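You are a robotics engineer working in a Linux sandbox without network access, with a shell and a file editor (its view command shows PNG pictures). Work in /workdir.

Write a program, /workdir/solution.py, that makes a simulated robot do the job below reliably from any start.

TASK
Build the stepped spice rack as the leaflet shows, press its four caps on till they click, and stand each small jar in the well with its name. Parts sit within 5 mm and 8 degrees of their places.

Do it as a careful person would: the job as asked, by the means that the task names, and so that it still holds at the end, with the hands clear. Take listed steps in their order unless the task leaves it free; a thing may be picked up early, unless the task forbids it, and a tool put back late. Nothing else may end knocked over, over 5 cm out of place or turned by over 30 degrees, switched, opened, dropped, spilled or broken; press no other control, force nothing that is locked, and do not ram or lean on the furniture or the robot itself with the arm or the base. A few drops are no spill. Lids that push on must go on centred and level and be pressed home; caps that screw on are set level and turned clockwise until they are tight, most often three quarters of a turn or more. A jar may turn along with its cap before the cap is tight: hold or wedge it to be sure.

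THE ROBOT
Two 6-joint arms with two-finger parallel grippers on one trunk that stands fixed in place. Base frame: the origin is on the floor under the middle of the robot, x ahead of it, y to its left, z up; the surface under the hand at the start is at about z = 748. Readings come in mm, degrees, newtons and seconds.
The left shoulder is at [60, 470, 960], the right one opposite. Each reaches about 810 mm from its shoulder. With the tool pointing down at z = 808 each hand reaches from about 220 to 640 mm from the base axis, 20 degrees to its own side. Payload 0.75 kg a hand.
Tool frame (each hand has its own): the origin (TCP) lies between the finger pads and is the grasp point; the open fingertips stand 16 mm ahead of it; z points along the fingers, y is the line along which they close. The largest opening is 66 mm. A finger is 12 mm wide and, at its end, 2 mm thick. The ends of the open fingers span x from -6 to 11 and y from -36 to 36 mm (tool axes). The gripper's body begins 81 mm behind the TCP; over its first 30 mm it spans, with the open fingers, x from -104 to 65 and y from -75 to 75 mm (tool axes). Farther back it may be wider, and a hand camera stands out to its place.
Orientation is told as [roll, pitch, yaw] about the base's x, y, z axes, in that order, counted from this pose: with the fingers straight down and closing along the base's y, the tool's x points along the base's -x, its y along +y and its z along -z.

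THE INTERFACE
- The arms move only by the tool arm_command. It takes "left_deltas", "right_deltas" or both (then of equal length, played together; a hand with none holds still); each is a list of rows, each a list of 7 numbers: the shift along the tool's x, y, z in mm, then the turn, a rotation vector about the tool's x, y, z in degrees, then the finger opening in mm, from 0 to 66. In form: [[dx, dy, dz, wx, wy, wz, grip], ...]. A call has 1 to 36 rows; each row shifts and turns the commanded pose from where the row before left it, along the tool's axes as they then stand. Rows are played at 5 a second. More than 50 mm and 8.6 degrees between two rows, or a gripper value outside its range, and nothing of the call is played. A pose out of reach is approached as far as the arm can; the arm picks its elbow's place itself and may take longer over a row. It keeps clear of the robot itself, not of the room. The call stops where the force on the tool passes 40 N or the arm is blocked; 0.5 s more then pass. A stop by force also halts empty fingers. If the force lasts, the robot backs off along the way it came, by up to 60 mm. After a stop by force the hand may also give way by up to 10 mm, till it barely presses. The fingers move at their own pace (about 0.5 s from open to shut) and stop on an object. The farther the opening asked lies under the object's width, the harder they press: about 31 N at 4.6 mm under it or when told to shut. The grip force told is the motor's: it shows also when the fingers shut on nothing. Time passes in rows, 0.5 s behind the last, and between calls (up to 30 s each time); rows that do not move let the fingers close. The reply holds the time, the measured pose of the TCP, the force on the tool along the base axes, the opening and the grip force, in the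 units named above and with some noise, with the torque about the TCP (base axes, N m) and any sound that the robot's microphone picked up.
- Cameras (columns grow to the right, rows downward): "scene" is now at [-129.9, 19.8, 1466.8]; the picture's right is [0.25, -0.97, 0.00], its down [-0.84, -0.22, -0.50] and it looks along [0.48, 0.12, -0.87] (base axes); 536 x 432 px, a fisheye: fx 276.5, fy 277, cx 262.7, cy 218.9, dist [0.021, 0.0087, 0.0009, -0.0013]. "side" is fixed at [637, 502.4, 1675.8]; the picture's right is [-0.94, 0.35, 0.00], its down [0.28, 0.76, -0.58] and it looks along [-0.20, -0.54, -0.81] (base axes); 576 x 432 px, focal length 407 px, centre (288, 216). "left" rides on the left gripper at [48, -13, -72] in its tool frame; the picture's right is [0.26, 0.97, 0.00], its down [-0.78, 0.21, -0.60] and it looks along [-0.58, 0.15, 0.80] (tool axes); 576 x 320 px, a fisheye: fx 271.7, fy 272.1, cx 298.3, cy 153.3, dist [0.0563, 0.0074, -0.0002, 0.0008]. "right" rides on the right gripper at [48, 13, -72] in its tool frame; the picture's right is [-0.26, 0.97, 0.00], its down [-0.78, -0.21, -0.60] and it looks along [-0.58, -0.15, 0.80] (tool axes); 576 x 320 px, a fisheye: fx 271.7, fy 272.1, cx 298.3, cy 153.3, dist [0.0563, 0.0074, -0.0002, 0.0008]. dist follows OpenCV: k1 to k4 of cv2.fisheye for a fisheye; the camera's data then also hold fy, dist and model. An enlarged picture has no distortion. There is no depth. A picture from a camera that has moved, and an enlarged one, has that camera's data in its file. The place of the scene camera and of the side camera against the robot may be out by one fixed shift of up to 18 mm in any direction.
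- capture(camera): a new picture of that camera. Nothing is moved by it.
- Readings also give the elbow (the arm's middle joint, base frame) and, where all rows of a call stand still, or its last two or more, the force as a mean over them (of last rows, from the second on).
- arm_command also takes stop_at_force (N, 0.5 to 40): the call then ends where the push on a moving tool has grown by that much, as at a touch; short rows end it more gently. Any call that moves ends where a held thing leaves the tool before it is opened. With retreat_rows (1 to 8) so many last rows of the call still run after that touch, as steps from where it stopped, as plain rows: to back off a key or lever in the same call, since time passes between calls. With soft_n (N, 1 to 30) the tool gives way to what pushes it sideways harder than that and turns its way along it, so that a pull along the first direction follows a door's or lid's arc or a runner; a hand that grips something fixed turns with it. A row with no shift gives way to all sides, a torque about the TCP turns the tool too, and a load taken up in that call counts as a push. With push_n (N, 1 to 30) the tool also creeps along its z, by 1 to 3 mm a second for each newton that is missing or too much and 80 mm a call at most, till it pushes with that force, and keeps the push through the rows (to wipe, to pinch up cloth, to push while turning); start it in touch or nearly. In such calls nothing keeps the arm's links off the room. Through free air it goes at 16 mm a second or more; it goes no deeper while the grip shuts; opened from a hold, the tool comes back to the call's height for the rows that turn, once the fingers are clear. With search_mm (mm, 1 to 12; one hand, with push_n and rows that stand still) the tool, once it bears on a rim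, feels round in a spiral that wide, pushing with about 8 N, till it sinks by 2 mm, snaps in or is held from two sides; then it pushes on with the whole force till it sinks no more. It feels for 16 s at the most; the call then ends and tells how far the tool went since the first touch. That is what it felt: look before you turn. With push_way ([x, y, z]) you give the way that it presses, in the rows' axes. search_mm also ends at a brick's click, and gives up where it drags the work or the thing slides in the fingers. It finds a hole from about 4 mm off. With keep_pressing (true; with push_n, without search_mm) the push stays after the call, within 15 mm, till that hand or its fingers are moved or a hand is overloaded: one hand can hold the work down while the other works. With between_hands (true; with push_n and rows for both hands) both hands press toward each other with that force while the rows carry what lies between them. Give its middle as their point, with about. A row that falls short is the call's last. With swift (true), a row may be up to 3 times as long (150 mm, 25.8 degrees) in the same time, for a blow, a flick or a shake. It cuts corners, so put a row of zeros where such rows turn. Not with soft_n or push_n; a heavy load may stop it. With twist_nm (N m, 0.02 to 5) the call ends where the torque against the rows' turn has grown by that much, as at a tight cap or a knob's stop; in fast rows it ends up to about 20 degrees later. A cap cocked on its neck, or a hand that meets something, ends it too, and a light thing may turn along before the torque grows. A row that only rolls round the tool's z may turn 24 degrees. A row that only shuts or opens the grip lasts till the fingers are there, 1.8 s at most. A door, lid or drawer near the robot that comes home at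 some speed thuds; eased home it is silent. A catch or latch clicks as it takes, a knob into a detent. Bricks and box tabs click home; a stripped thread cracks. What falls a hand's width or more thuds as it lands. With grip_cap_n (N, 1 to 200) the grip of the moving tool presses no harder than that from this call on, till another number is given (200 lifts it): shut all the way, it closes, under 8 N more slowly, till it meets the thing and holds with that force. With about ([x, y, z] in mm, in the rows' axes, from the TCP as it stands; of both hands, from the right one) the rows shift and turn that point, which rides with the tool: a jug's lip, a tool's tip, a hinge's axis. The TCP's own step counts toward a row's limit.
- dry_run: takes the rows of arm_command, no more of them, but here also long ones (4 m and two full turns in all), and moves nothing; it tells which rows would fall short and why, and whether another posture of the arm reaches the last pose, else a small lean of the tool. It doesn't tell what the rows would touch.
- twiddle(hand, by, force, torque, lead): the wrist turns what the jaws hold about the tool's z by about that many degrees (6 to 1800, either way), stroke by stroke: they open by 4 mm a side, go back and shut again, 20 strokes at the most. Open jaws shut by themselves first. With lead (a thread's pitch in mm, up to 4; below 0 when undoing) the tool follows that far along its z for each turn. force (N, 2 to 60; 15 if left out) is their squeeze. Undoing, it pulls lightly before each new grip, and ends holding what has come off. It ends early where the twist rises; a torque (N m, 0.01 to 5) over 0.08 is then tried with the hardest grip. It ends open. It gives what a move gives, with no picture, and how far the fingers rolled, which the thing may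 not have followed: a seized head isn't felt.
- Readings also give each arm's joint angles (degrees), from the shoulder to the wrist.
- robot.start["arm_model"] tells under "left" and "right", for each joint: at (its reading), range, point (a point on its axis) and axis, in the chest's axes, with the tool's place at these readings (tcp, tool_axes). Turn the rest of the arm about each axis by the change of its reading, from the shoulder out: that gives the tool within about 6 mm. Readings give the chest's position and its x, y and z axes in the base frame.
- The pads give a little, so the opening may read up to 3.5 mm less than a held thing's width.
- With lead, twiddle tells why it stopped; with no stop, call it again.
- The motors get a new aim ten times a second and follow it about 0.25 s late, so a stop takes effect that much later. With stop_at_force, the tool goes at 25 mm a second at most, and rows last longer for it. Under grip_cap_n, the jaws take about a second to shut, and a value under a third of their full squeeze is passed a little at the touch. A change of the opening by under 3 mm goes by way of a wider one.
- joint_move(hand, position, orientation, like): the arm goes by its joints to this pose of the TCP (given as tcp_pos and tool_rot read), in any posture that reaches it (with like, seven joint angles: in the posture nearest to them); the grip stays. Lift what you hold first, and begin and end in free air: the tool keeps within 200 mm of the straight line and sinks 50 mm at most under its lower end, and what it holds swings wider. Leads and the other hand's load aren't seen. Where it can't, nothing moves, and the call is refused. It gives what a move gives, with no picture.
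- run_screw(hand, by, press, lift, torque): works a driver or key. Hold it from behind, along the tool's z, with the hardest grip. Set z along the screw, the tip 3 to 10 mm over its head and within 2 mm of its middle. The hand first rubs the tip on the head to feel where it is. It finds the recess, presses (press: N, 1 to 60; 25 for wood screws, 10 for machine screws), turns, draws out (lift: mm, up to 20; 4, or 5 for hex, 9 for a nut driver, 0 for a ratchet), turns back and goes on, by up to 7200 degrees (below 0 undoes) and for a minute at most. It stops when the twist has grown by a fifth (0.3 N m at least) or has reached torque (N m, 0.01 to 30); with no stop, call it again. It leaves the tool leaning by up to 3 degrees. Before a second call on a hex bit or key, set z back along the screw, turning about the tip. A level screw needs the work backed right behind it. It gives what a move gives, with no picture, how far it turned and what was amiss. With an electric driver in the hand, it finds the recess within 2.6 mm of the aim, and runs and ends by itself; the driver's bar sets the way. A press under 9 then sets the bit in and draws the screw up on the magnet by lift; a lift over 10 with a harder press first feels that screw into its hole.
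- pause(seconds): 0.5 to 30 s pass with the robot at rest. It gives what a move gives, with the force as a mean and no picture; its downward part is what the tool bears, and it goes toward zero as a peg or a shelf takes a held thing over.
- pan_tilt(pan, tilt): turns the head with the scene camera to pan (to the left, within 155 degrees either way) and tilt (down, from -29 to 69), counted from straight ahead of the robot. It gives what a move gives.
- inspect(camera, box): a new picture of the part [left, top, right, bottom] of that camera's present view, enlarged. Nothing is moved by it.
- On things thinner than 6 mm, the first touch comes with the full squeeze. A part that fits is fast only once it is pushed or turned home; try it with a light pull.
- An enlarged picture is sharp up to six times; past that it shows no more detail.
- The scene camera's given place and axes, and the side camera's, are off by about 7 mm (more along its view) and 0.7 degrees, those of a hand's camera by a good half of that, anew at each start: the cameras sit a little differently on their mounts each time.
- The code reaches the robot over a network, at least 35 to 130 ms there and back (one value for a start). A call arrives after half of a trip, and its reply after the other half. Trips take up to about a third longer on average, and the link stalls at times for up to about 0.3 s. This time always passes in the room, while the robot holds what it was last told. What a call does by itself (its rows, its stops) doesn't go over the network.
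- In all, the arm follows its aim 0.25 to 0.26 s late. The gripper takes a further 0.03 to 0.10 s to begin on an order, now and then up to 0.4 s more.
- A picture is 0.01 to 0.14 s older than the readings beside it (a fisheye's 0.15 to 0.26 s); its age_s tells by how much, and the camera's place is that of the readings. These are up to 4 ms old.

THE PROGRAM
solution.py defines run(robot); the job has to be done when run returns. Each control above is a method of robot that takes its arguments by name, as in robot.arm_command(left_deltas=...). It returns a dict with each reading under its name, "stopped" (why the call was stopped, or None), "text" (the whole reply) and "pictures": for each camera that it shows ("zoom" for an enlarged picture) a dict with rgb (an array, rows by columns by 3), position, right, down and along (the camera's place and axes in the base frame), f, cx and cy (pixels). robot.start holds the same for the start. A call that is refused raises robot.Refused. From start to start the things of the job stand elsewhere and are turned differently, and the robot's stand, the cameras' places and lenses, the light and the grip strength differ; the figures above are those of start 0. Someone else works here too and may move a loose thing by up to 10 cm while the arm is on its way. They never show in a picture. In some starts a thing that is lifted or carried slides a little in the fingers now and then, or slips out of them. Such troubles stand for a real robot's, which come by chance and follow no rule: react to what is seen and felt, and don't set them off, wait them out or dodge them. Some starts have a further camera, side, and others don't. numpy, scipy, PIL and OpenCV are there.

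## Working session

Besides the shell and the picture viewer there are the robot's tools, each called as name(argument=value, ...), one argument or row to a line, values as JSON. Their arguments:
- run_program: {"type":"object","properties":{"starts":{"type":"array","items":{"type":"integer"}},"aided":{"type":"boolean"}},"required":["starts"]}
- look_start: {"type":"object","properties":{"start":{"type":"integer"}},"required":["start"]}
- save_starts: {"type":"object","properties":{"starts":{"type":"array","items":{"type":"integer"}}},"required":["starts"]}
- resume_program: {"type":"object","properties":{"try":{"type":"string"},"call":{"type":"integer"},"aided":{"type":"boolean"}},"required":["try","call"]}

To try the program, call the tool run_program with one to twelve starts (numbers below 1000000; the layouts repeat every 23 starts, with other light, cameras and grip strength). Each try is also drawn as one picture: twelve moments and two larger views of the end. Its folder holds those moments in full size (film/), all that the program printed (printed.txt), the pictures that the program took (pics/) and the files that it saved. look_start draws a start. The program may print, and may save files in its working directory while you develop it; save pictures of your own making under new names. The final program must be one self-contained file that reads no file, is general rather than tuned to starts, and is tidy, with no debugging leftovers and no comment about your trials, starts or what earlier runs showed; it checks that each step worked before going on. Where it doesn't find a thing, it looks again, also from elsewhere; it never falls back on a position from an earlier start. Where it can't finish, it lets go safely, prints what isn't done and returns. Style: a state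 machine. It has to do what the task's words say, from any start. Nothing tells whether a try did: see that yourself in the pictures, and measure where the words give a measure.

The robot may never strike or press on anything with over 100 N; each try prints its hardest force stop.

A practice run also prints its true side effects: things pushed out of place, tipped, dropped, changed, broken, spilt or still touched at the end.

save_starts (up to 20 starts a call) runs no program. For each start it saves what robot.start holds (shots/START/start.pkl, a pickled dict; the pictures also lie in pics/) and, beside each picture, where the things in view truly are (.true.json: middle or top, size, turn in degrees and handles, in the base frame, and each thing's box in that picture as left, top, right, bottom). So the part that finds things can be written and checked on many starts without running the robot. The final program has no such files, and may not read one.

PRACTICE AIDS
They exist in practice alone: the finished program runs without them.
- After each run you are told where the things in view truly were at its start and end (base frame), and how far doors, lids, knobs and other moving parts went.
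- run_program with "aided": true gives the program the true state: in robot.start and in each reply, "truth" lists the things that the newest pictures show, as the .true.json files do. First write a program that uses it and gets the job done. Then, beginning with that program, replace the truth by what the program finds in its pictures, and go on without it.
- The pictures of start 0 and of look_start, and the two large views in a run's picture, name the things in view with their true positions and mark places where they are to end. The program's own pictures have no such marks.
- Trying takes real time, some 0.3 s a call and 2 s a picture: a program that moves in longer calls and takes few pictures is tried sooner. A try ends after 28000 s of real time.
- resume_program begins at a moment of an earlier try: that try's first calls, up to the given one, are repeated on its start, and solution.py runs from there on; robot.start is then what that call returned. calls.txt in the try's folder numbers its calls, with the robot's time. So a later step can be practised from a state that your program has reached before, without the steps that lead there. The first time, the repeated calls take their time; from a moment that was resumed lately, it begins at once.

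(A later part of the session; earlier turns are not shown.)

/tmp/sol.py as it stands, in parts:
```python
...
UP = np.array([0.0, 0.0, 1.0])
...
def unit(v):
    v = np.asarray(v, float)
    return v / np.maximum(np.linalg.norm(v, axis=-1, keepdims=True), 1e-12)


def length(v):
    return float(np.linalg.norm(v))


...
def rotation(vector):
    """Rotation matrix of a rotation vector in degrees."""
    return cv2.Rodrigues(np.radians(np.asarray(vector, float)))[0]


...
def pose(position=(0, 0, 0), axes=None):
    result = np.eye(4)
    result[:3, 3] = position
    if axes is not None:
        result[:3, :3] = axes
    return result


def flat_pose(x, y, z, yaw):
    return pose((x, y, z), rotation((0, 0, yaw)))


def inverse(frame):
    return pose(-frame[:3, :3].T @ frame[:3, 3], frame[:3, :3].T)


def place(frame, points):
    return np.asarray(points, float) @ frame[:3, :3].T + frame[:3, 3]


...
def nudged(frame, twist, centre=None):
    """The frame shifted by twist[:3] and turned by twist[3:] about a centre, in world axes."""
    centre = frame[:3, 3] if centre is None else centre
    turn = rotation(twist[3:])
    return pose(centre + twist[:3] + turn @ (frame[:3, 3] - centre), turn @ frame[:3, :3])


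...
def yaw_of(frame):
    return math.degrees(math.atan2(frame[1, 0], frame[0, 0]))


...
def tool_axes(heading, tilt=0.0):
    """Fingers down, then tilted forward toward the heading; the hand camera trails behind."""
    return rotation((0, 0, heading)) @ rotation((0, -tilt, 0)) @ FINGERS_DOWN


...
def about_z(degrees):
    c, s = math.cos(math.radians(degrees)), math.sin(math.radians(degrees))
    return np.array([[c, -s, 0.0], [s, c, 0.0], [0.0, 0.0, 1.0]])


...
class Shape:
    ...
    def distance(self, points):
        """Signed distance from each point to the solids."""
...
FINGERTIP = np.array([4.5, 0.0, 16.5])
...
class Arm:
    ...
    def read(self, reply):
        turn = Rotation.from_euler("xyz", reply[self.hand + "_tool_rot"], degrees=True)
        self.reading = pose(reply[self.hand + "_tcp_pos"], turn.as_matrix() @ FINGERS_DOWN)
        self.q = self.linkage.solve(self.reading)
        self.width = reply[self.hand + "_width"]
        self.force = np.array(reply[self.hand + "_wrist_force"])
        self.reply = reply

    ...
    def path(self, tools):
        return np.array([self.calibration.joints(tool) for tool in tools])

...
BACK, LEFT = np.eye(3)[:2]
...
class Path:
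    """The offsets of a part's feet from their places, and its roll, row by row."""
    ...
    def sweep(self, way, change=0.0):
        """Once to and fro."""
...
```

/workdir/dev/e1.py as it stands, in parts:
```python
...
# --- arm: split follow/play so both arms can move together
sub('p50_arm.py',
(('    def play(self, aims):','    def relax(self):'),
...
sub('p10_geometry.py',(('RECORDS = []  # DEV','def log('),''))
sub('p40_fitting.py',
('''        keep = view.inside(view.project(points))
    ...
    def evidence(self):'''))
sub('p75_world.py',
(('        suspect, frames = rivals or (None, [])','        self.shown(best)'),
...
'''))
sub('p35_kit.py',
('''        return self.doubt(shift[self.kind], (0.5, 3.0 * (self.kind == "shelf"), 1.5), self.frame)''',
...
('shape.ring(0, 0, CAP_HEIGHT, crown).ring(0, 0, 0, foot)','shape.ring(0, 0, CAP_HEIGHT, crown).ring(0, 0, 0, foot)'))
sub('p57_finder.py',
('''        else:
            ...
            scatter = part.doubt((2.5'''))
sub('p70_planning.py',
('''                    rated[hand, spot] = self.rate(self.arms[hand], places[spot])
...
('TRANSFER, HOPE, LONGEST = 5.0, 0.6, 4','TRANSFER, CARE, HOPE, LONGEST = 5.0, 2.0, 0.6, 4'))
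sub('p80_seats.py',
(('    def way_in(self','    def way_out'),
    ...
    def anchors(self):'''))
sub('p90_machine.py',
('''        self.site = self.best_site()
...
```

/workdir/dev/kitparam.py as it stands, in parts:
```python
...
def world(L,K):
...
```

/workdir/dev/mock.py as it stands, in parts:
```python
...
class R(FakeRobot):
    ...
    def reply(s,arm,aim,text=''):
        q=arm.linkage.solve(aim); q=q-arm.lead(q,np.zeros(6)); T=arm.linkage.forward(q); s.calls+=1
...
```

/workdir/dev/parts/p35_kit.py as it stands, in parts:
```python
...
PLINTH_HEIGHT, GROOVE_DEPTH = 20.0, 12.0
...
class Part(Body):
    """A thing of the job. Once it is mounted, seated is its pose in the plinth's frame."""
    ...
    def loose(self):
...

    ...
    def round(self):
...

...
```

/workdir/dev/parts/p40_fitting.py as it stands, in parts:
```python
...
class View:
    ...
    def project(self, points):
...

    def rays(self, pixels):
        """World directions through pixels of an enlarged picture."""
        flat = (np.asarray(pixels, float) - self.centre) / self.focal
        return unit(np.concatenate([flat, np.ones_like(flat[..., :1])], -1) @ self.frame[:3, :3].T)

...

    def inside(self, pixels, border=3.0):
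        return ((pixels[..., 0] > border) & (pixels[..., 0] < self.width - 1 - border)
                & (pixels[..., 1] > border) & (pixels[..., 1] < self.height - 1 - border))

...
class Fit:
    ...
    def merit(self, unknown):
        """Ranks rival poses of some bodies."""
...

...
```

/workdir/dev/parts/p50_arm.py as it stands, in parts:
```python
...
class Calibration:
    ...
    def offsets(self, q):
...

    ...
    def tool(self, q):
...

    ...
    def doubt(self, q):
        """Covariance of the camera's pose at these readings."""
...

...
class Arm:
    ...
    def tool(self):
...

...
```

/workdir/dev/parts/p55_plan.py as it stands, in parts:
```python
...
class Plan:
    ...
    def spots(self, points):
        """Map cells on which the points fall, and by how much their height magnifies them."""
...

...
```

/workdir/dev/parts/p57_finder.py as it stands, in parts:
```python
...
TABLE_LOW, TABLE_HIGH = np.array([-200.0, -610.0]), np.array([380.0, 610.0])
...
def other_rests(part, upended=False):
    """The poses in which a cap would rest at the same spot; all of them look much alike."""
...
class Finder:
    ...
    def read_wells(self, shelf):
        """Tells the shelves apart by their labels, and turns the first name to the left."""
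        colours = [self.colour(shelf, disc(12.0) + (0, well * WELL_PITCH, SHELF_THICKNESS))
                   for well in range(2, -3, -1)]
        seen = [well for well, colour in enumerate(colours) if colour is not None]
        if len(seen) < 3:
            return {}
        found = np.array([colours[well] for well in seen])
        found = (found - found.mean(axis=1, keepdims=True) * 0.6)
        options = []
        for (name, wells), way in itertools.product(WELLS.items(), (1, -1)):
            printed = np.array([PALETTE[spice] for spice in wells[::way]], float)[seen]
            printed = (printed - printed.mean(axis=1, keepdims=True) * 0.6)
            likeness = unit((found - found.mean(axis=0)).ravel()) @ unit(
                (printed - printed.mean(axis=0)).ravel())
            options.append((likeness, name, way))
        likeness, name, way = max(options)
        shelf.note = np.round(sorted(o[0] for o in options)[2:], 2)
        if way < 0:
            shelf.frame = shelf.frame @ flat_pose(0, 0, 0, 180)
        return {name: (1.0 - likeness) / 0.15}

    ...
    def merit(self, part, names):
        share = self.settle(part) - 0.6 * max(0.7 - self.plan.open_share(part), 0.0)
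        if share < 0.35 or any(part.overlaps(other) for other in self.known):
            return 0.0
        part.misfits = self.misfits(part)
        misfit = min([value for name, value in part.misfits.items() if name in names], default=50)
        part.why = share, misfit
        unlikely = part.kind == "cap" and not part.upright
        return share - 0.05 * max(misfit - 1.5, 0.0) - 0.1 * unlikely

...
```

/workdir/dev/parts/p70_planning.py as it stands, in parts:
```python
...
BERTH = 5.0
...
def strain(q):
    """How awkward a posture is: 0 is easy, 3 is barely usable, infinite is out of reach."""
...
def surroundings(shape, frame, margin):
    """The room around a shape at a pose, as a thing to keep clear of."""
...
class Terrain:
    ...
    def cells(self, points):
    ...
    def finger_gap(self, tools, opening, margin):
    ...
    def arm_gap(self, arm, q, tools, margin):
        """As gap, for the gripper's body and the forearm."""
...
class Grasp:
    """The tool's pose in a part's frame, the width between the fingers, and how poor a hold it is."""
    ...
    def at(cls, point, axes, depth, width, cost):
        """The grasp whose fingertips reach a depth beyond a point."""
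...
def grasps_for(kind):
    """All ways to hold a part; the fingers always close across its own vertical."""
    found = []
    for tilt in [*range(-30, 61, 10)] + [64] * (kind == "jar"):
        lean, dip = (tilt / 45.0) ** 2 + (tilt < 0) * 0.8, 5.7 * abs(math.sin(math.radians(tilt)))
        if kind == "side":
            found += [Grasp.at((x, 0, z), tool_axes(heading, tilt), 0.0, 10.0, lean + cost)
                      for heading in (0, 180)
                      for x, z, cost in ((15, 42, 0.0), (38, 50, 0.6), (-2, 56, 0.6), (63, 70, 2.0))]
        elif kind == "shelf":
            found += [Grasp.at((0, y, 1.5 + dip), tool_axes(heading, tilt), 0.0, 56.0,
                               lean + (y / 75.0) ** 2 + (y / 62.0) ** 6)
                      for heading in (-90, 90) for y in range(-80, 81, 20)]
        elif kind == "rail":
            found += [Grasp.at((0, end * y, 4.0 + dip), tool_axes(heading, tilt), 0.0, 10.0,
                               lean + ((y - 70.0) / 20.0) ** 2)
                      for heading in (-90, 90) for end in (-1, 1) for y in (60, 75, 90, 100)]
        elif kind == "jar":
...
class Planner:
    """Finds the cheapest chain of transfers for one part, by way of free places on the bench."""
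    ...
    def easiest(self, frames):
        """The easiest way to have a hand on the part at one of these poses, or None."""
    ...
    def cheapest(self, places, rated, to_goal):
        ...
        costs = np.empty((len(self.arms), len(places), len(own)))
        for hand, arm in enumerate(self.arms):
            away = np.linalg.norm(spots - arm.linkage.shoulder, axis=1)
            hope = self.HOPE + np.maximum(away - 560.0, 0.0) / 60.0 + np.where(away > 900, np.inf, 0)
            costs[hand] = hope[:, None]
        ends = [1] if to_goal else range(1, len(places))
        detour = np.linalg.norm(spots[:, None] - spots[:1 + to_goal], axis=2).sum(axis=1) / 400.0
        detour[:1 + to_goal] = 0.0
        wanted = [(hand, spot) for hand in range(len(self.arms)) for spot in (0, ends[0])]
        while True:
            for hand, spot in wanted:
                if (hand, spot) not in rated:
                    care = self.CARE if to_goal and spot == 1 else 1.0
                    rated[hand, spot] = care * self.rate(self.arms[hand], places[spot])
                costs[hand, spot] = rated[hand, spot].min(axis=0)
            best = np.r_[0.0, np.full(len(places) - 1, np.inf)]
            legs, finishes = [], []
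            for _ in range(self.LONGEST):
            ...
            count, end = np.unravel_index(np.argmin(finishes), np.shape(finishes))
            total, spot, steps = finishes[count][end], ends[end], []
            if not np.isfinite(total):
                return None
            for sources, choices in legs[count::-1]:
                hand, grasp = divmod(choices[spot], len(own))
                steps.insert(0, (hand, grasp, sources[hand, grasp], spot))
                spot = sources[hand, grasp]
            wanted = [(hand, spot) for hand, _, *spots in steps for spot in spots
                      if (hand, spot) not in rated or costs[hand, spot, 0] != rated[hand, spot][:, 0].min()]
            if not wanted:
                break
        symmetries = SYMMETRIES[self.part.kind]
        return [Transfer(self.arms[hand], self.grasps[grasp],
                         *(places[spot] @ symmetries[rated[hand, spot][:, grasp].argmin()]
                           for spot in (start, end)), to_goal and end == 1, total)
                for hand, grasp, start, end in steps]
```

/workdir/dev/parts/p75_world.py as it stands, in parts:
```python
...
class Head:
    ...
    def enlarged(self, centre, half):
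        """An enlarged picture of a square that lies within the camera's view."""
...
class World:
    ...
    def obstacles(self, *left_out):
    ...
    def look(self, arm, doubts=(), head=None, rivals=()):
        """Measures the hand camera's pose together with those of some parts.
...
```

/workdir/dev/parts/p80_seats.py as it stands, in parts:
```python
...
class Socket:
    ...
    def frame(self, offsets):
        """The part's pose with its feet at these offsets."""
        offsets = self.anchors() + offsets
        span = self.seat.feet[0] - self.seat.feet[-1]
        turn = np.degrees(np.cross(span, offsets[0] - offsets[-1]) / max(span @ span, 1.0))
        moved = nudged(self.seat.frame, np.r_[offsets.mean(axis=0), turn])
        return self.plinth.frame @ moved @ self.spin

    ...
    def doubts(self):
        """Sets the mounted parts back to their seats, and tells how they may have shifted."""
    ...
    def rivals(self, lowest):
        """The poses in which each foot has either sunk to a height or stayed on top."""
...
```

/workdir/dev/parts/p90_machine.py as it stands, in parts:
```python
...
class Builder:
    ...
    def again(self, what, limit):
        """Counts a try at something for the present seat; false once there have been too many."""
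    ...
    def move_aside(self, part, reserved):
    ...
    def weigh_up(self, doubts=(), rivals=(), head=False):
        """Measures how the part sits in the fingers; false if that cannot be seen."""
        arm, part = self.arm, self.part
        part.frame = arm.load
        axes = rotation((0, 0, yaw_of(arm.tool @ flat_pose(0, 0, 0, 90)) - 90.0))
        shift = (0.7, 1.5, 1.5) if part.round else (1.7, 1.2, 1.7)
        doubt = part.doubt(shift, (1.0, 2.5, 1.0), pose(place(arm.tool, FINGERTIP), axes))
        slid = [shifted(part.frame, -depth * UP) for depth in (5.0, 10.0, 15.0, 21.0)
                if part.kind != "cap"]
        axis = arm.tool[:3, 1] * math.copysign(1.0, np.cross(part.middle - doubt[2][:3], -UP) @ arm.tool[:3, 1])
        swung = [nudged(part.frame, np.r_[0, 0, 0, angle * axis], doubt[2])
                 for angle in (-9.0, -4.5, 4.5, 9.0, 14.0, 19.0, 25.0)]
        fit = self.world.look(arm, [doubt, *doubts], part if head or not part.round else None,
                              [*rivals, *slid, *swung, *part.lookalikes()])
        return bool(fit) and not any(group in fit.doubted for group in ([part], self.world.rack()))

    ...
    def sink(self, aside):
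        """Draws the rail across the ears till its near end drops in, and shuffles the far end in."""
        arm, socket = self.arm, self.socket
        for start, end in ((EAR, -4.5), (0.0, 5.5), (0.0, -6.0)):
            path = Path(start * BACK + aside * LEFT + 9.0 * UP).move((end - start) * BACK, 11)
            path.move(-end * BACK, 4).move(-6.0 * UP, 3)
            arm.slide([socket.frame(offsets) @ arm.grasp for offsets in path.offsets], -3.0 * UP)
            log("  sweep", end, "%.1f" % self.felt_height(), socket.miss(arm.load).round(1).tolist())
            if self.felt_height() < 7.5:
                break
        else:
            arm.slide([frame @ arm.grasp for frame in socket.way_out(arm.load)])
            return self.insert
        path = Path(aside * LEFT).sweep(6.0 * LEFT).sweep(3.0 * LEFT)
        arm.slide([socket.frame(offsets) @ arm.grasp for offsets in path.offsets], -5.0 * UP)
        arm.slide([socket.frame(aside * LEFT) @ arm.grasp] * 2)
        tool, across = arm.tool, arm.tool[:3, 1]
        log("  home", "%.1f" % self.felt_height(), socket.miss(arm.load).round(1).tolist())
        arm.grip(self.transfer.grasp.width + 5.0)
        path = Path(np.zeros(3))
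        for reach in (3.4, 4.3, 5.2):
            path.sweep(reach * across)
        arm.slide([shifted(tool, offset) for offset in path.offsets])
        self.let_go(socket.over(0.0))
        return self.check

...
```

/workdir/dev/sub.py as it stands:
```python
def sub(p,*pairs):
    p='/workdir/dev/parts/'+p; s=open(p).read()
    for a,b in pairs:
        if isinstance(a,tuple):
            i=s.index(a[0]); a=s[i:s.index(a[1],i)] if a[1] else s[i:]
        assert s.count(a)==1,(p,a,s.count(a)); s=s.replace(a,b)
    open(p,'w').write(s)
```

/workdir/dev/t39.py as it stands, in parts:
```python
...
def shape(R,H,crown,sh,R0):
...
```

```bash
cd /workdir/dev; python - <<'E'
from sub import sub
sub('p90_machine.py',
('''        path = Path(aside * LEFT).sweep(6.0 * LEFT).sweep(3.0 * LEFT)
''','''        path = Path(aside * LEFT)
        for reach in (3.0,) if self.again("sink", 1) else (6.0, 3.0):
            path.sweep(reach * LEFT)
'''))
E
python build.py /workdir/v/sol.py; cat parts/p30_shapes.py; python - <<'E'
import re,ast,collections
t=open('/workdir/v/sol.py').read()
words=collections.Counter(re.findall(r'[A-Za-z_]\w*',t))
for n in ast.walk(ast.parse(t)):
    if isinstance(n,(ast.FunctionDef,ast.ClassDef)) and words[n.name]==1: print('unused',n.name)
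    if isinstance(n,ast.Name) and isinstance(n.ctx,ast.Store) and words[n.id]==1: print('unused var',n.id,n.lineno)
    if isinstance(n,ast.Attribute) and isinstance(n.ctx,ast.Store) and words[n.attr]==1: print('unused attr',n.attr,n.lineno)
for i,l in enumerate(t.split('\n')):
    if len(l)>100: print(i+1,len(l),l)
E
python -m pyflakes /workdir/v/sol.py 2>&1 | head
```

```text
/workdir/v/sol.py 2869 lines; long: [495, 751, 881, 1065, 1121, 1229, 1234, 1246, 1372, 1536, 1540, 1629, 1648, 1672, 1743, 1786, 1816, 1861, 2013, 2156, 2260, 2308, 2325, 2468, 2489, 2524, 2536, 2541, 2621, 2720, 2754]
# ----------------------------------------------------------------------------------------------
# Shapes: convex solids (for sight lines and clearance) and the outlines that a camera sees
# ----------------------------------------------------------------------------------------------

class Shape:
    """A body made of boxes, convex hulls and solids of revolution about z, in its own frame."""

    def __init__(self):
        self.boxes, self.drums, self.hulls = [], [], []
        self.lines, self.rings, self.turned = [], [], []

    def box(self, low, high, outlined=True):
        low, high = np.array(low, float), np.array(high, float)
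        self.boxes.append((low, high))
        if outlined:
            self.prism([(low[0], low[2]), (high[0], low[2]), (high[0], high[2]),
                        (low[0], high[2])], low[1], high[1])
        return self

    def prism(self, profile, near, far):
        """Outline of an (x, z) profile drawn out along y."""
        for y in (near, far):
            self.loop([(x, y, z) for x, z in profile])
        self.lines += [(np.array([x, near, z]), np.array([x, far, z])) for x, z in profile]
        return self

    def line(self, *corners):
        corners = np.array(corners, float)
        self.lines += list(zip(corners, corners[1:]))
        return self

    def loop(self, corners):
        return self.line(*corners, corners[0])

    def drum(self, x, y, radius, bottom, top):
        self.drums.append((x, y, radius, bottom, top))
        return self

    def hull(self, points):
        self.hulls.append(np.unique(ConvexHull(points).equations.round(6), axis=0))
        return self

    def ring(self, x, y, z, radius, faces=None):
        """A circular edge; a soft one between two faces shows only where it is the silhouette."""
        self.rings.append((np.array([x, y, z], float), radius, faces))
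        return self

    def lathe(self, x, y, profile):
        """Silhouette of a (radius, z) profile, given from the bottom up."""
        self.turned += [(np.array([x, y, 0.0]), a, b) for a, b in zip(profile, profile[1:])]
        steps = np.diff(profile, axis=0)
        for (radius, z), *faces in zip(profile[1:], steps, steps[1:]):
            self.ring(x, y, z, radius, faces)
        return self

    def corners(self):
        """For each box and drum, points whose hull it is."""
        angle = np.arange(12) * math.pi / 6
        circle = np.c_[np.cos(angle), np.sin(angle), np.zeros(12)]
        found = [np.array(list(itertools.product(*zip(low, high)))) for low, high in self.boxes]
        return found + [np.vstack([radius * circle + (x, y, z) for z in ends])
                        for x, y, radius, *ends in self.drums]

    def bounds(self):
        lows = [low for low, _ in self.boxes] + [(x - r, y - r, z) for x, y, r, z, _ in self.drums]
        highs = [top for _, top in self.boxes] + [(x + r, y + r, z) for x, y, r, _, z in self.drums]
        return np.min(lows, axis=0), np.max(highs, axis=0)

    @property
    def middle(self):
        return np.mean(self.bounds(), axis=0)

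    def outline(self, eye, focal, pitch):
        """Points about pitch pixels apart on all edges, and half the edge piece at each."""
        lines = list(self.lines)
        for centre, (r0, z0), (r1, z1) in self.turned:
            seen = eye - centre
            distance = math.hypot(seen[0], seen[1])
            facing = (r0 + (seen[2] - z0) * (r1 - r0) / (z1 - z0)) / max(distance, 1e-6)
            if abs(facing) < 1.0:
                for side in (-1.0, 1.0):
                    angle = math.atan2(seen[1], seen[0]) + side * math.acos(facing)
                    out = np.array([math.cos(angle), math.sin(angle), 0.0])
                    lines.append((centre + r0 * out + z0 * UP, centre + r1 * out + z1 * UP))
        points, halves = [np.zeros((0, 3))], [np.zeros((0, 3))]
        if lines:
            starts, ends = np.array(lines).transpose(1, 0, 2)
            away = np.linalg.norm(np.linspace(starts, ends, 3) - eye, axis=2).mean(axis=0)
            pixels = np.linalg.norm(ends - starts, axis=1) * focal / away
            counts = np.clip(np.rint(pixels / pitch), 1, 60).astype(int)
            pieces = np.repeat((ends - starts) / counts[:, None], counts, axis=0)
            number = np.arange(len(pieces)) - np.repeat(np.cumsum(counts) - counts, counts)
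            points.append(np.repeat(starts, counts, axis=0) + (number[:, None] + 0.5) * pieces)
            halves.append(0.38 * pieces)
        for centre, radius, faces in self.rings:
            pixels = radius * focal / length(centre - eye)
            count = int(np.clip(2 * math.pi * pixels / pitch, 10 + 6 * (pixels > 16.0), 48))
            angle = np.arange(count) * 2 * math.pi / count
            out = np.c_[np.cos(angle), np.sin(angle), np.zeros(count)]
            if faces:
                sight = eye - centre - radius * out
                below, above = (rise * (sight * out).sum(axis=1) > run * sight[:, 2]
                                for run, rise in faces)
                out = out[below != above]
            half = radius * min(2.4 / count, math.sqrt(0.5 / pixels))
            points.append(centre + radius * out)
            halves.append(out[:, (1, 0, 2)] * (-half, half, 0.0))
        return np.vstack(points), np.vstack(halves)

    def blocks(self, eye, points, margin):
        """Whether the solids, grown by margin, cut each sight line from the eye to a point."""
        ray = points - eye
        ray = np.where(np.abs(ray) < 1e-9, 1e-9, ray)
        hit = np.zeros(len(points), bool)
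        for low, high in self.boxes:
            t0, t1 = (low - margin - eye) / ray, (high + margin - eye) / ray
            enter, leave = np.minimum(t0, t1).max(axis=1), np.maximum(t0, t1).min(axis=1)
            hit |= (enter < leave) & (enter < 1.0) & (leave > 0.0)
        for faces in self.hulls:
            rate = ray @ faces[:, :3].T + 1e-12
            t = (margin - faces[:, :3] @ eye - faces[:, 3]) / rate
            enter = np.where(rate < 0.0, t, -np.inf).max(axis=1)
            leave = np.where(rate > 0.0, t, np.inf).min(axis=1)
            hit |= (enter < leave) & (enter < 1.0) & (leave > 0.0)
        for x, y, radius, bottom, top in self.drums:
            offset = eye[:2] - (x, y)
            a, b = (ray[:, :2] ** 2).sum(axis=1), ray[:, :2] @ offset
            root = b * b - a * (offset @ offset - (radius + margin) ** 2)
            width = np.sqrt(np.maximum(root, 0.0))
            t0, t1 = (bottom - margin - eye[2]) / ray[:, 2], (top + margin - eye[2]) / ray[:, 2]
            enter = np.maximum((-b - width) / a, np.minimum(t0, t1))
            leave = np.minimum((-b + width) / a, np.maximum(t0, t1))
            hit |= (root > 0.0) & (enter < leave) & (enter < 1.0) & (leave > 0.0)
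        return hit

    def distance(self, points):
        """Signed distance from each point to the solids."""
        nearest = np.full(len(points), np.inf)
        gaps = [np.maximum(low - points, points - high) for low, high in self.boxes]
        gaps += [np.c_[np.hypot(points[:, 0] - x, points[:, 1] - y) - radius,
                       np.maximum(bottom - points[:, 2], points[:, 2] - top)]
                 for x, y, radius, bottom, top in self.drums]
        for gap in gaps:
            outside = np.sqrt((np.maximum(gap, 0.0) ** 2).sum(axis=1))
            nearest = np.minimum(nearest, outside + np.minimum(gap.max(axis=1), 0.0))
        return nearest


class Body:
    """A shape at a pose."""

    def __init__(self, shape, frame, name=""):
        self.shape, self.frame, self.name = shape, frame, name

    @property
    def position(self):
        return self.frame[:3, 3]


unused on_level
unused attr note 1480
unused attr why 1512
495 101         points = place(inverse(other.frame) @ self.frame, points[self.shape.distance(points) < -3.0])
751 101         """Fits from the given poses, and again from poses picked by chance while the fit is poor."""
881 101         self.sounds.update(re.findall(r"[a-z]+", " ".join(re.findall(r"heard:(.*)", reply["text"]))))
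1065 102         """The commands that take the joints along a path, with a push (N, world axes) at the tool."""
1121 101         smooth = np.isfinite(strain(path[2:-2])).all() and np.abs(np.diff(path, axis=0)).max() < 20.0
1229 103             veil[hit] = np.inf if wholly else np.maximum(veil, self.eye[2] + enter * rays[..., 2])[hit]
1234 101         cells = np.clip(np.rint(self.spots(points)[0]), 0, np.array(self.veil.shape) - 1).astype(int)
1246 101         """The mean edge strength under the outline, with the frame moved by each pair of offsets."""
1372 101     height = length(np.subtract(*view.project(place(frame, [(-88, 0, 0), (-88, 0, PLINTH_HEIGHT)]))))
1536 101         """The parts of a kind; if caps are lacking, dark spots are tried in every way of resting."""
1540 124             dark = sorted((part for part in candidates if part not in found), key=lambda part: -self.merit(part, names))[:4]
1629 102     """The tool's pose in a part's frame, the width between the fingers, and how poor a hold it is."""
1648 101                       for x, z, cost in ((15, 42, 0.0), (38, 50, 0.6), (-2, 56, 0.6), (63, 70, 2.0))]
1672 101 TOUCHES = [Grasp(pose(axes=tool_axes(0, tilt)) @ pose(-FINGERTIP - (np.clip(tilt / 3, -5, 5), 0, 0)),
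1743 103         ticks = [np.arange(low + 25.0, high - 25.0, pitch) for low, high in zip(TABLE_LOW, TABLE_HIGH)]
1786 101             hope = self.HOPE + np.maximum(away - 560.0, 0.0) / 60.0 + np.where(away > 900, np.inf, 0)
1816 108                       if (hand, spot) not in rated or costs[hand, spot, 0] != rated[hand, spot][:, 0].min()]
1861 101         return [self.enlarged((u, v), half) for v in np.linspace(low[1] + half, high[1] - half, rows)
2013 102         gaps = [terrain.finger_gap(tools, opening, margin), terrain.arm_gap(arm, path, tools, margin)]
2156 104         """Calibrates an arm by a tour, and anew in another order if it fits poorly; gives the views."""
2260 101         return self.plinth.frame[:3, :3] @ unit(np.cross(UP, self.seat.feet[0] - self.seat.feet[-1]))
2308 104         """Poses from just over the openings down; later attempts aim a little off, this way or that."""
2325 101         """One corner dips into the groove short of its end and is drawn there; the other follows."""
2468 104         holds = [Planner([arm], side, world.obstacles(side) + passed, berth=BERTH).easiest([side.frame])
2489 103             tools = [nudged(arm.tool, share * way, plinth.position) for share in np.linspace(0, 1, 14)]
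2524 102         """The transfers that take a part to the present seat, if possible in a hold not yet tried."""
2536 102         nearest = sorted((part for part in world.loose() if part is not wanted), key=lambda part: min(
2541 101                 return self.move_aside(part, [surroundings(wanted.shape, end, 90.0) for end in ends])
2621 112         axis = arm.tool[:3, 1] * math.copysign(1.0, np.cross(part.middle - doubt[2][:3], -UP) @ arm.tool[:3, 1])
2720 101         """Draws the rail across the ears till its near end drops in, and shuffles the far end in."""
2754 101             fit = world.look(arm, [play, *socket.doubts()], part if view or not part.round else None,
python3.13: No module named pyflakes
```

```bash
cd /workdir/dev; python - <<'E'
from sub import sub
sub('p35_kit.py',
('''        points = place(inverse(other.frame) @ self.frame, points[self.shape.distance(points) < -3.0])
''','''        points = points[self.shape.distance(points) < -3.0]
        points = place(inverse(other.frame) @ self.frame, points)
'''))
sub('p40_fitting.py',
('"""Fits from the given poses, and again from poses picked by chance while the fit is poor."""','"""Fits from the given poses, and again from random ones while the fit is poor."""'),
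(('    def rays(self, pixels):','    def inside('),''))
sub('p50_arm.py',
('''        self.sounds.update(re.findall(r"[a-z]+", " ".join(re.findall(r"heard:(.*)", reply["text"]))))
''','''        for heard in re.findall(r"heard:(.*)", reply["text"]):
            self.sounds.update(re.findall(r"[a-z]+", heard))
'''),
('"""The commands that take the joints along a path, with a push (N, world axes) at the tool."""','"""The commands that lead the joints along a path while the tool pushes (N, world axes)."""'),
('''        smooth = np.isfinite(strain(path[2:-2])).all() and np.abs(np.diff(path, axis=0)).max() < 20.0
        return path if smooth else None
''','''        smooth = np.abs(np.diff(path, axis=0)).max() < 20.0
        return path if smooth and np.isfinite(strain(path[2:-2])).all() else None
'''))
sub('p55_plan.py',
('''            veil[hit] = np.inf if wholly else np.maximum(veil, self.eye[2] + enter * rays[..., 2])[hit]
''','''            height = np.inf if wholly else self.eye[2] + enter * rays[..., 2]
            veil[hit] = np.maximum(veil, height)[hit]
'''),
('''        cells = np.clip(np.rint(self.spots(points)[0]), 0, np.array(self.veil.shape) - 1).astype(int)
        return float((self.veil[cells[:, 0], cells[:, 1]] < points[:, 2] - 4.0).mean())
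''','''        cells = np.rint(self.spots(points)[0]).astype(int)
        rows, columns = np.clip(cells, 0, np.array(self.veil.shape) - 1).T
        return float((self.veil[rows, columns] < points[:, 2] - 4.0).mean())
'''),
('"""The mean edge strength under the outline, with the frame moved by each pair of offsets."""','"""The mean edge strength under the outline, for each pair of offsets of the frame."""'))
sub('p57_finder.py',
('''    height = length(np.subtract(*view.project(place(frame, [(-88, 0, 0), (-88, 0, PLINTH_HEIGHT)]))))
    if label is None or plain is None or height < 10.0:
''','''    bottom, top = view.project(place(frame, [(-88, 0, 0), (-88, 0, PLINTH_HEIGHT)]))
    if label is None or plain is None or length(top - bottom) < 10.0:
'''),
('"""The parts of a kind; if caps are lacking, dark spots are tried in every way of resting."""','"""The parts of a kind; if caps are lacking, likely spots are tried in every rest."""'),
('''            dark = sorted((part for part in candidates if part not in found), key=lambda part: -self.merit(part, names))[:4]
            twins = [Part(kind, frame) for part in dark for frame in other_rests(part)]
''','''            likely = sorted((part for part in candidates if part not in found),
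                            key=lambda part: -self.merit(part, names))[:4]
            twins = [Part(kind, frame) for part in likely for frame in other_rests(part)]
'''),
('''        shelf.note = np.round(sorted(o[0] for o in options)[2:], 2)
''',''),
('''        part.why = share, misfit
''','''        part.why = share, misfit  # DEV
'''))
sub('p70_planning.py',
('''"""The tool's pose in a part's frame, the width between the fingers, and how poor a hold it is."""''','''"""The tool's pose in a part's frame, the width between the fingers, and how poor it is."""'''),
('''            found += [Grasp.at((x, 0, z), tool_axes(heading, tilt), 0.0, 10.0, lean + cost)
                      for heading in (0, 180)
                      for x, z, cost in ((15, 42, 0.0), (38, 50, 0.6), (-2, 56, 0.6), (63, 70, 2.0))]
''','''            holds = ((15, 42, 0.0), (38, 50, 0.6), (-2, 56, 0.6), (63, 70, 2.0))
            found += [Grasp.at((x, 0, z), tool_axes(heading, tilt), 0.0, 10.0, lean + cost)
                      for heading in (0, 180) for x, z, cost in holds]
'''),
('''TOUCHES = [Grasp(pose(axes=tool_axes(0, tilt)) @ pose(-FINGERTIP - (np.clip(tilt / 3, -5, 5), 0, 0)),
                 0.0, (tilt / 30.0) ** 2) for tilt in range(-30, 51, 10)]
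''','''TOUCHES = [Grasp.at(-np.clip(tilt / 3, -5, 5) * tool_axes(0, tilt)[:, 0], tool_axes(0, tilt), 0.0,
                    0.0, (tilt / 30.0) ** 2) for tilt in range(-30, 51, 10)]
'''),
('''        ticks = [np.arange(low + 25.0, high - 25.0, pitch) for low, high in zip(TABLE_LOW, TABLE_HIGH)]
''','''        ticks = [np.arange(*ends, pitch) for ends in zip(TABLE_LOW + 25.0, TABLE_HIGH - 25.0)]
'''),
('''            hope = self.HOPE + np.maximum(away - 560.0, 0.0) / 60.0 + np.where(away > 900, np.inf, 0)
            costs[hand] = hope[:, None]
''','''            hope = self.HOPE + np.maximum(away - 560.0, 0.0) / 60.0
            costs[hand] = np.where(away > 900.0, np.inf, hope)[:, None]
'''),
('''            wanted = [(hand, spot) for hand, _, *spots in steps for spot in spots
                      if (hand, spot) not in rated or costs[hand, spot, 0] != rated[hand, spot][:, 0].min()]
''','''            known.update(wanted)
            wanted = {(hand, spot) for hand, _, *stops in steps for spot in stops} - known
'''),
('''        wanted = [(hand, spot) for hand in range(len(self.arms)) for spot in (0, ends[0])]
''','''        known, wanted = set(), set(itertools.product(range(len(self.arms)), (0, ends[0])))
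'''))
sub('p75_world.py',
('''        return [self.enlarged((u, v), half) for v in np.linspace(low[1] + half, high[1] - half, rows)
''','''        return [self.enlarged((u, v), half)
                for v in np.linspace(low[1] + half, high[1] - half, rows)
'''),
('''        gaps = [terrain.finger_gap(tools, opening, margin), terrain.arm_gap(arm, path, tools, margin)]
''','''        gaps = [terrain.finger_gap(tools, opening, margin),
                terrain.arm_gap(arm, path, tools, margin)]
'''),
('"""Calibrates an arm by a tour, and anew in another order if it fits poorly; gives the views."""','"""Calibrates an arm by a tour, or by another if that fits poorly; returns the views."""'))
sub('p80_seats.py',
('''        return self.plinth.frame[:3, :3] @ unit(np.cross(UP, self.seat.feet[0] - self.seat.feet[-1]))
''','''        span = self.seat.feet[0] - self.seat.feet[-1]
        return self.plinth.frame[:3, :3] @ unit(np.cross(UP, span))
'''),
('"""Poses from just over the openings down; later attempts aim a little off, this way or that."""','"""Poses from just over the openings down; later attempts aim a little to one side."""'),
('"""One corner dips into the groove short of its end and is drawn there; the other follows."""','"""One corner dips into the groove and is drawn to its end; then the other follows."""'))
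sub('p90_machine.py',
('''        holds = [Planner([arm], side, world.obstacles(side) + passed, berth=BERTH).easiest([side.frame])
                 for arm, side in zip(world.arms, sides)]
''','''        planners = [Planner([arm], side, world.obstacles(side) + passed, berth=BERTH)
                    for arm, side in zip(world.arms, sides)]
        holds = [planner.easiest([planner.part.frame]) for planner in planners]
'''),
('''            tools = [nudged(arm.tool, share * way, plinth.position) for share in np.linspace(0, 1, 14)]
''','''            tools = [nudged(arm.tool, step, plinth.position) for step in np.linspace(0.0, way, 14)]
'''),
('"""The transfers that take a part to the present seat, if possible in a hold not yet tried."""','"""The transfers that take a part to the present seat, if possible in a fresh hold."""'),
('''        nearest = sorted((part for part in world.loose() if part is not wanted), key=lambda part: min(
            wanted.shape.distance(place(inverse(end), [part.middle]))[0] for end in ends))[:5]
''','''        reserved = [surroundings(wanted.shape, end, 90.0) for end in ends]

        def gap(part):
            return min(wanted.shape.distance(place(inverse(end), [part.middle]))[0] for end in ends)

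        nearest = sorted((part for part in world.loose() if part is not wanted), key=gap)[:5]
'''),
('self.move_aside(part, [surroundings(wanted.shape, end, 90.0) for end in ends])','self.move_aside(part, reserved)'),
('''        axis = arm.tool[:3, 1] * math.copysign(1.0, np.cross(part.middle - doubt[2][:3], -UP) @ arm.tool[:3, 1])
        swung = [nudged(part.frame, np.r_[0, 0, 0, angle * axis], doubt[2])
''','''        axis = across * math.copysign(1.0, np.cross(part.middle - tips, -UP) @ across)
        swung = [nudged(part.frame, np.r_[0, 0, 0, angle * axis], tips)
'''),
('''        axes = rotation((0, 0, yaw_of(arm.tool @ flat_pose(0, 0, 0, 90)) - 90.0))
''','''        tips, across = place(arm.tool, FINGERTIP), arm.tool[:3, 1]
        axes = about_z(yaw_of(across[:, None]) - 90.0)
'''),
('pose(place(arm.tool, FINGERTIP), axes))','pose(tips, axes))'),
('"""Draws the rail across the ears till its near end drops in, and shuffles the far end in."""','"""Draws the rail across the ears till the near end drops in; shuffles the far end in."""'),
('''            fit = world.look(arm, [play, *socket.doubts()], part if view or not part.round else None,
                             socket.rivals(0.0)[1:])
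''','''            head = part if view or not part.round else None
            fit = world.look(arm, [play, *socket.doubts()], head, socket.rivals(0.0)[1:])
'''))
E
python build.py /workdir/v/sol.py; grep -n "\.rays\|on_level" parts/*.py viz.py exp.py; cat mock.py; cat allmock.sh; cat t35.py
```

```text
/workdir/v/sol.py 2872 lines; long: []
"""smoke test of the state machine with an ideal robot (no pictures)"""
from data import *
import sys,types,random
LOGFILE[0]=open('/tmp/mock%s.txt'%sys.argv[1],'w')
class R(FakeRobot):
    def __init__(s):
        super().__init__(); s.calls=0; s.leans=0
    def reply(s,arm,aim,text=''):
        q=arm.linkage.solve(aim); q=q-arm.lead(q,np.zeros(6)); T=arm.linkage.forward(q); s.calls+=1
        w=arm.opening
        if w==0 and B.transfer and B.transfer.grasp.width: w=B.transfer.grasp.width-2
        if STATE[0]=='press': text='heard: snap' if 'lean' in [f.name for f in __import__('traceback').extract_stack()] else ''
        h=arm.hand
        return {h+'_tool_rot':Rotation.from_matrix(T[:3,:3]@FINGERS_DOWN).as_euler('xyz',degrees=True),h+'_tcp_pos':T[:3,3],h+'_width':w,h+'_wrist_force':[0,0,0],'stopped':None,'text':text,'time_s':s.calls}
    def joint_move(s,hand,position,orientation,like):
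        arm=B.world.arms[hand=='right']; return s.reply(arm,pose(position,Rotation.from_euler('xyz',orientation,degrees=True).as_matrix()@FINGERS_DOWN))
    def arm_command(s,**kw):
        out={}
        [out.update(r) for r in list(map(lambda arm: s.reply(arm,arm.aim),[a for a in B.world.arms if a.hand+'_deltas' in kw]))]
        return out
Body.loose=False; STATE=[None]; Arm.FRICTION=Arm.FRICTION*1e-3; Arm.LOADED_FRICTION=Arm.LOADED_FRICTION*0; Arm.GIVE=Arm.GIVE*1e-3
def cp(self,state): state=getattr(state,'func',state); STATE[0]=state.__name__; log('['+state.__name__+']')
Builder.checkpoint=cp; Builder.felt_height=lambda s:0.0
def look(self,arm,doubts=(),head=None,rivals=None):
    if arm.held: arm.held.frame=arm.load
    if random.random()<P: return None
    return types.SimpleNamespace(doubted=[],views=[])
World.look=look; World.follow_rack=lambda s,v:False; World.refresh=lambda s,v,p:[]
def discover(self,*a):
    for p in ALL:
        if p not in self.parts: self.parts.append(p)
World.discover=discover; World.sift=discover; World.screened=lambda s,v:v; World.calibrate=lambda s,a,b:[]
P=float(sys.argv[2]) if len(sys.argv)>2 else 0
r=R(); B=Builder(r); W=B.world; W.parts=layout(int(sys.argv[1]))
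W.parts=[p for p in W.parts if p.kind!='cap' or p.upright]
while W.missing('cap'):
    c=Part('cap',np.eye(4)); F=[f for f in Planner(W.arms,c,W.obstacles()+[Body(Shape().box((-140,-200,0),(140,200,20)),W.one('plinth').frame)]).free_places([Body(Shape().drum(0,0,50,0,30),p.frame) for p in W.loose()]) if f[0,3]<600]
    c.frame=F[len(F)*len(W.missing('cap'))//5]; W.parts.append(c)
ALL=list(W.parts); W.one('plinth').seated=np.eye(4)
W.head=types.SimpleNamespace(zoom=lambda *a:None,tiles=lambda:[])
for a in W.arms: a.swing(a.parking)
B.run(B.choose); print(r.calls)
if B.seat and B.candidates()+[p for p in ALL if p.name==B.seat.name and not p.mounted]:
    for p in [p for p in ALL if p.name==B.seat.name and not p.mounted]:
        pl=Planner(W.arms,p,W.obstacles(p)); a=pl.easiest([p.frame]); b=pl.easiest([B.goal])
        print('left:',p.name,p.position.round(),round(lean_of(p.frame)),'pick',a and round(a.cost,1),'put',b and round(b.cost,1),[(o.name,round(float(o.shape.distance(place(inverse(o.frame),[p.middle]))[0]))) for o in W.obstacles(p) if o.shape.distance(place(inverse(o.frame),[p.middle]))[0]<60 and o.kind!='board'])
cd /workdir/dev
(for l in 19 14 12 0 2 3 5 7 8 9 10 11; do echo -n "$l: "; python mock.py $l $1 2>&1 | tail -3 | tr '\n' ' '; echo; done > /tmp/a.txt) & (for l in 16 15 21 22 1 4 6 13 17 18 20; do echo -n "$l: "; python mock.py $l $1 2>&1 | tail -3| tr '\n' ' '; echo; done > /tmp/b.txt); wait; cat /tmp/a.txt /tmp/b.txt | sed 's/The rack is built and filled./ok/' | cut -c1-150 | tr '\n' '|'
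from data import *
import sys
LOGFILE[0]=open('/dev/null','w')
B=Builder(FakeRobot()); W=B.world
W.parts=layout(int(sys.argv[1])); p=W.one('plinth'); bd=W.one('board'); print(p.position,yaw_of(p.frame),bd.position,yaw_of(bd.frame),W.one('leaflet').position)
board=Terrain([bd])
for pull,dy,turn in eval(sys.argv[2]):
    f=shifted(p.frame@flat_pose(0,0,0,turn),(-pull,dy,0))
    built=[bd,W.one('leaflet'),W.stand,Part('plinth',f)]; out=[]
    for seat in B.seats:
        part=Part(seat.kind,f@seat.frame)
        if seat.kind!='side':
            t=Planner(W.arms,part,built).easiest([part.frame]); out.append('%4.1f'%t.cost if t else '  - ')
        built.append(part)
    print(pull,dy,turn,'hit' if board.gap(f[None],body_points(p.shape),4.0)[0]<-5 else '   ',' '.join(out))
```

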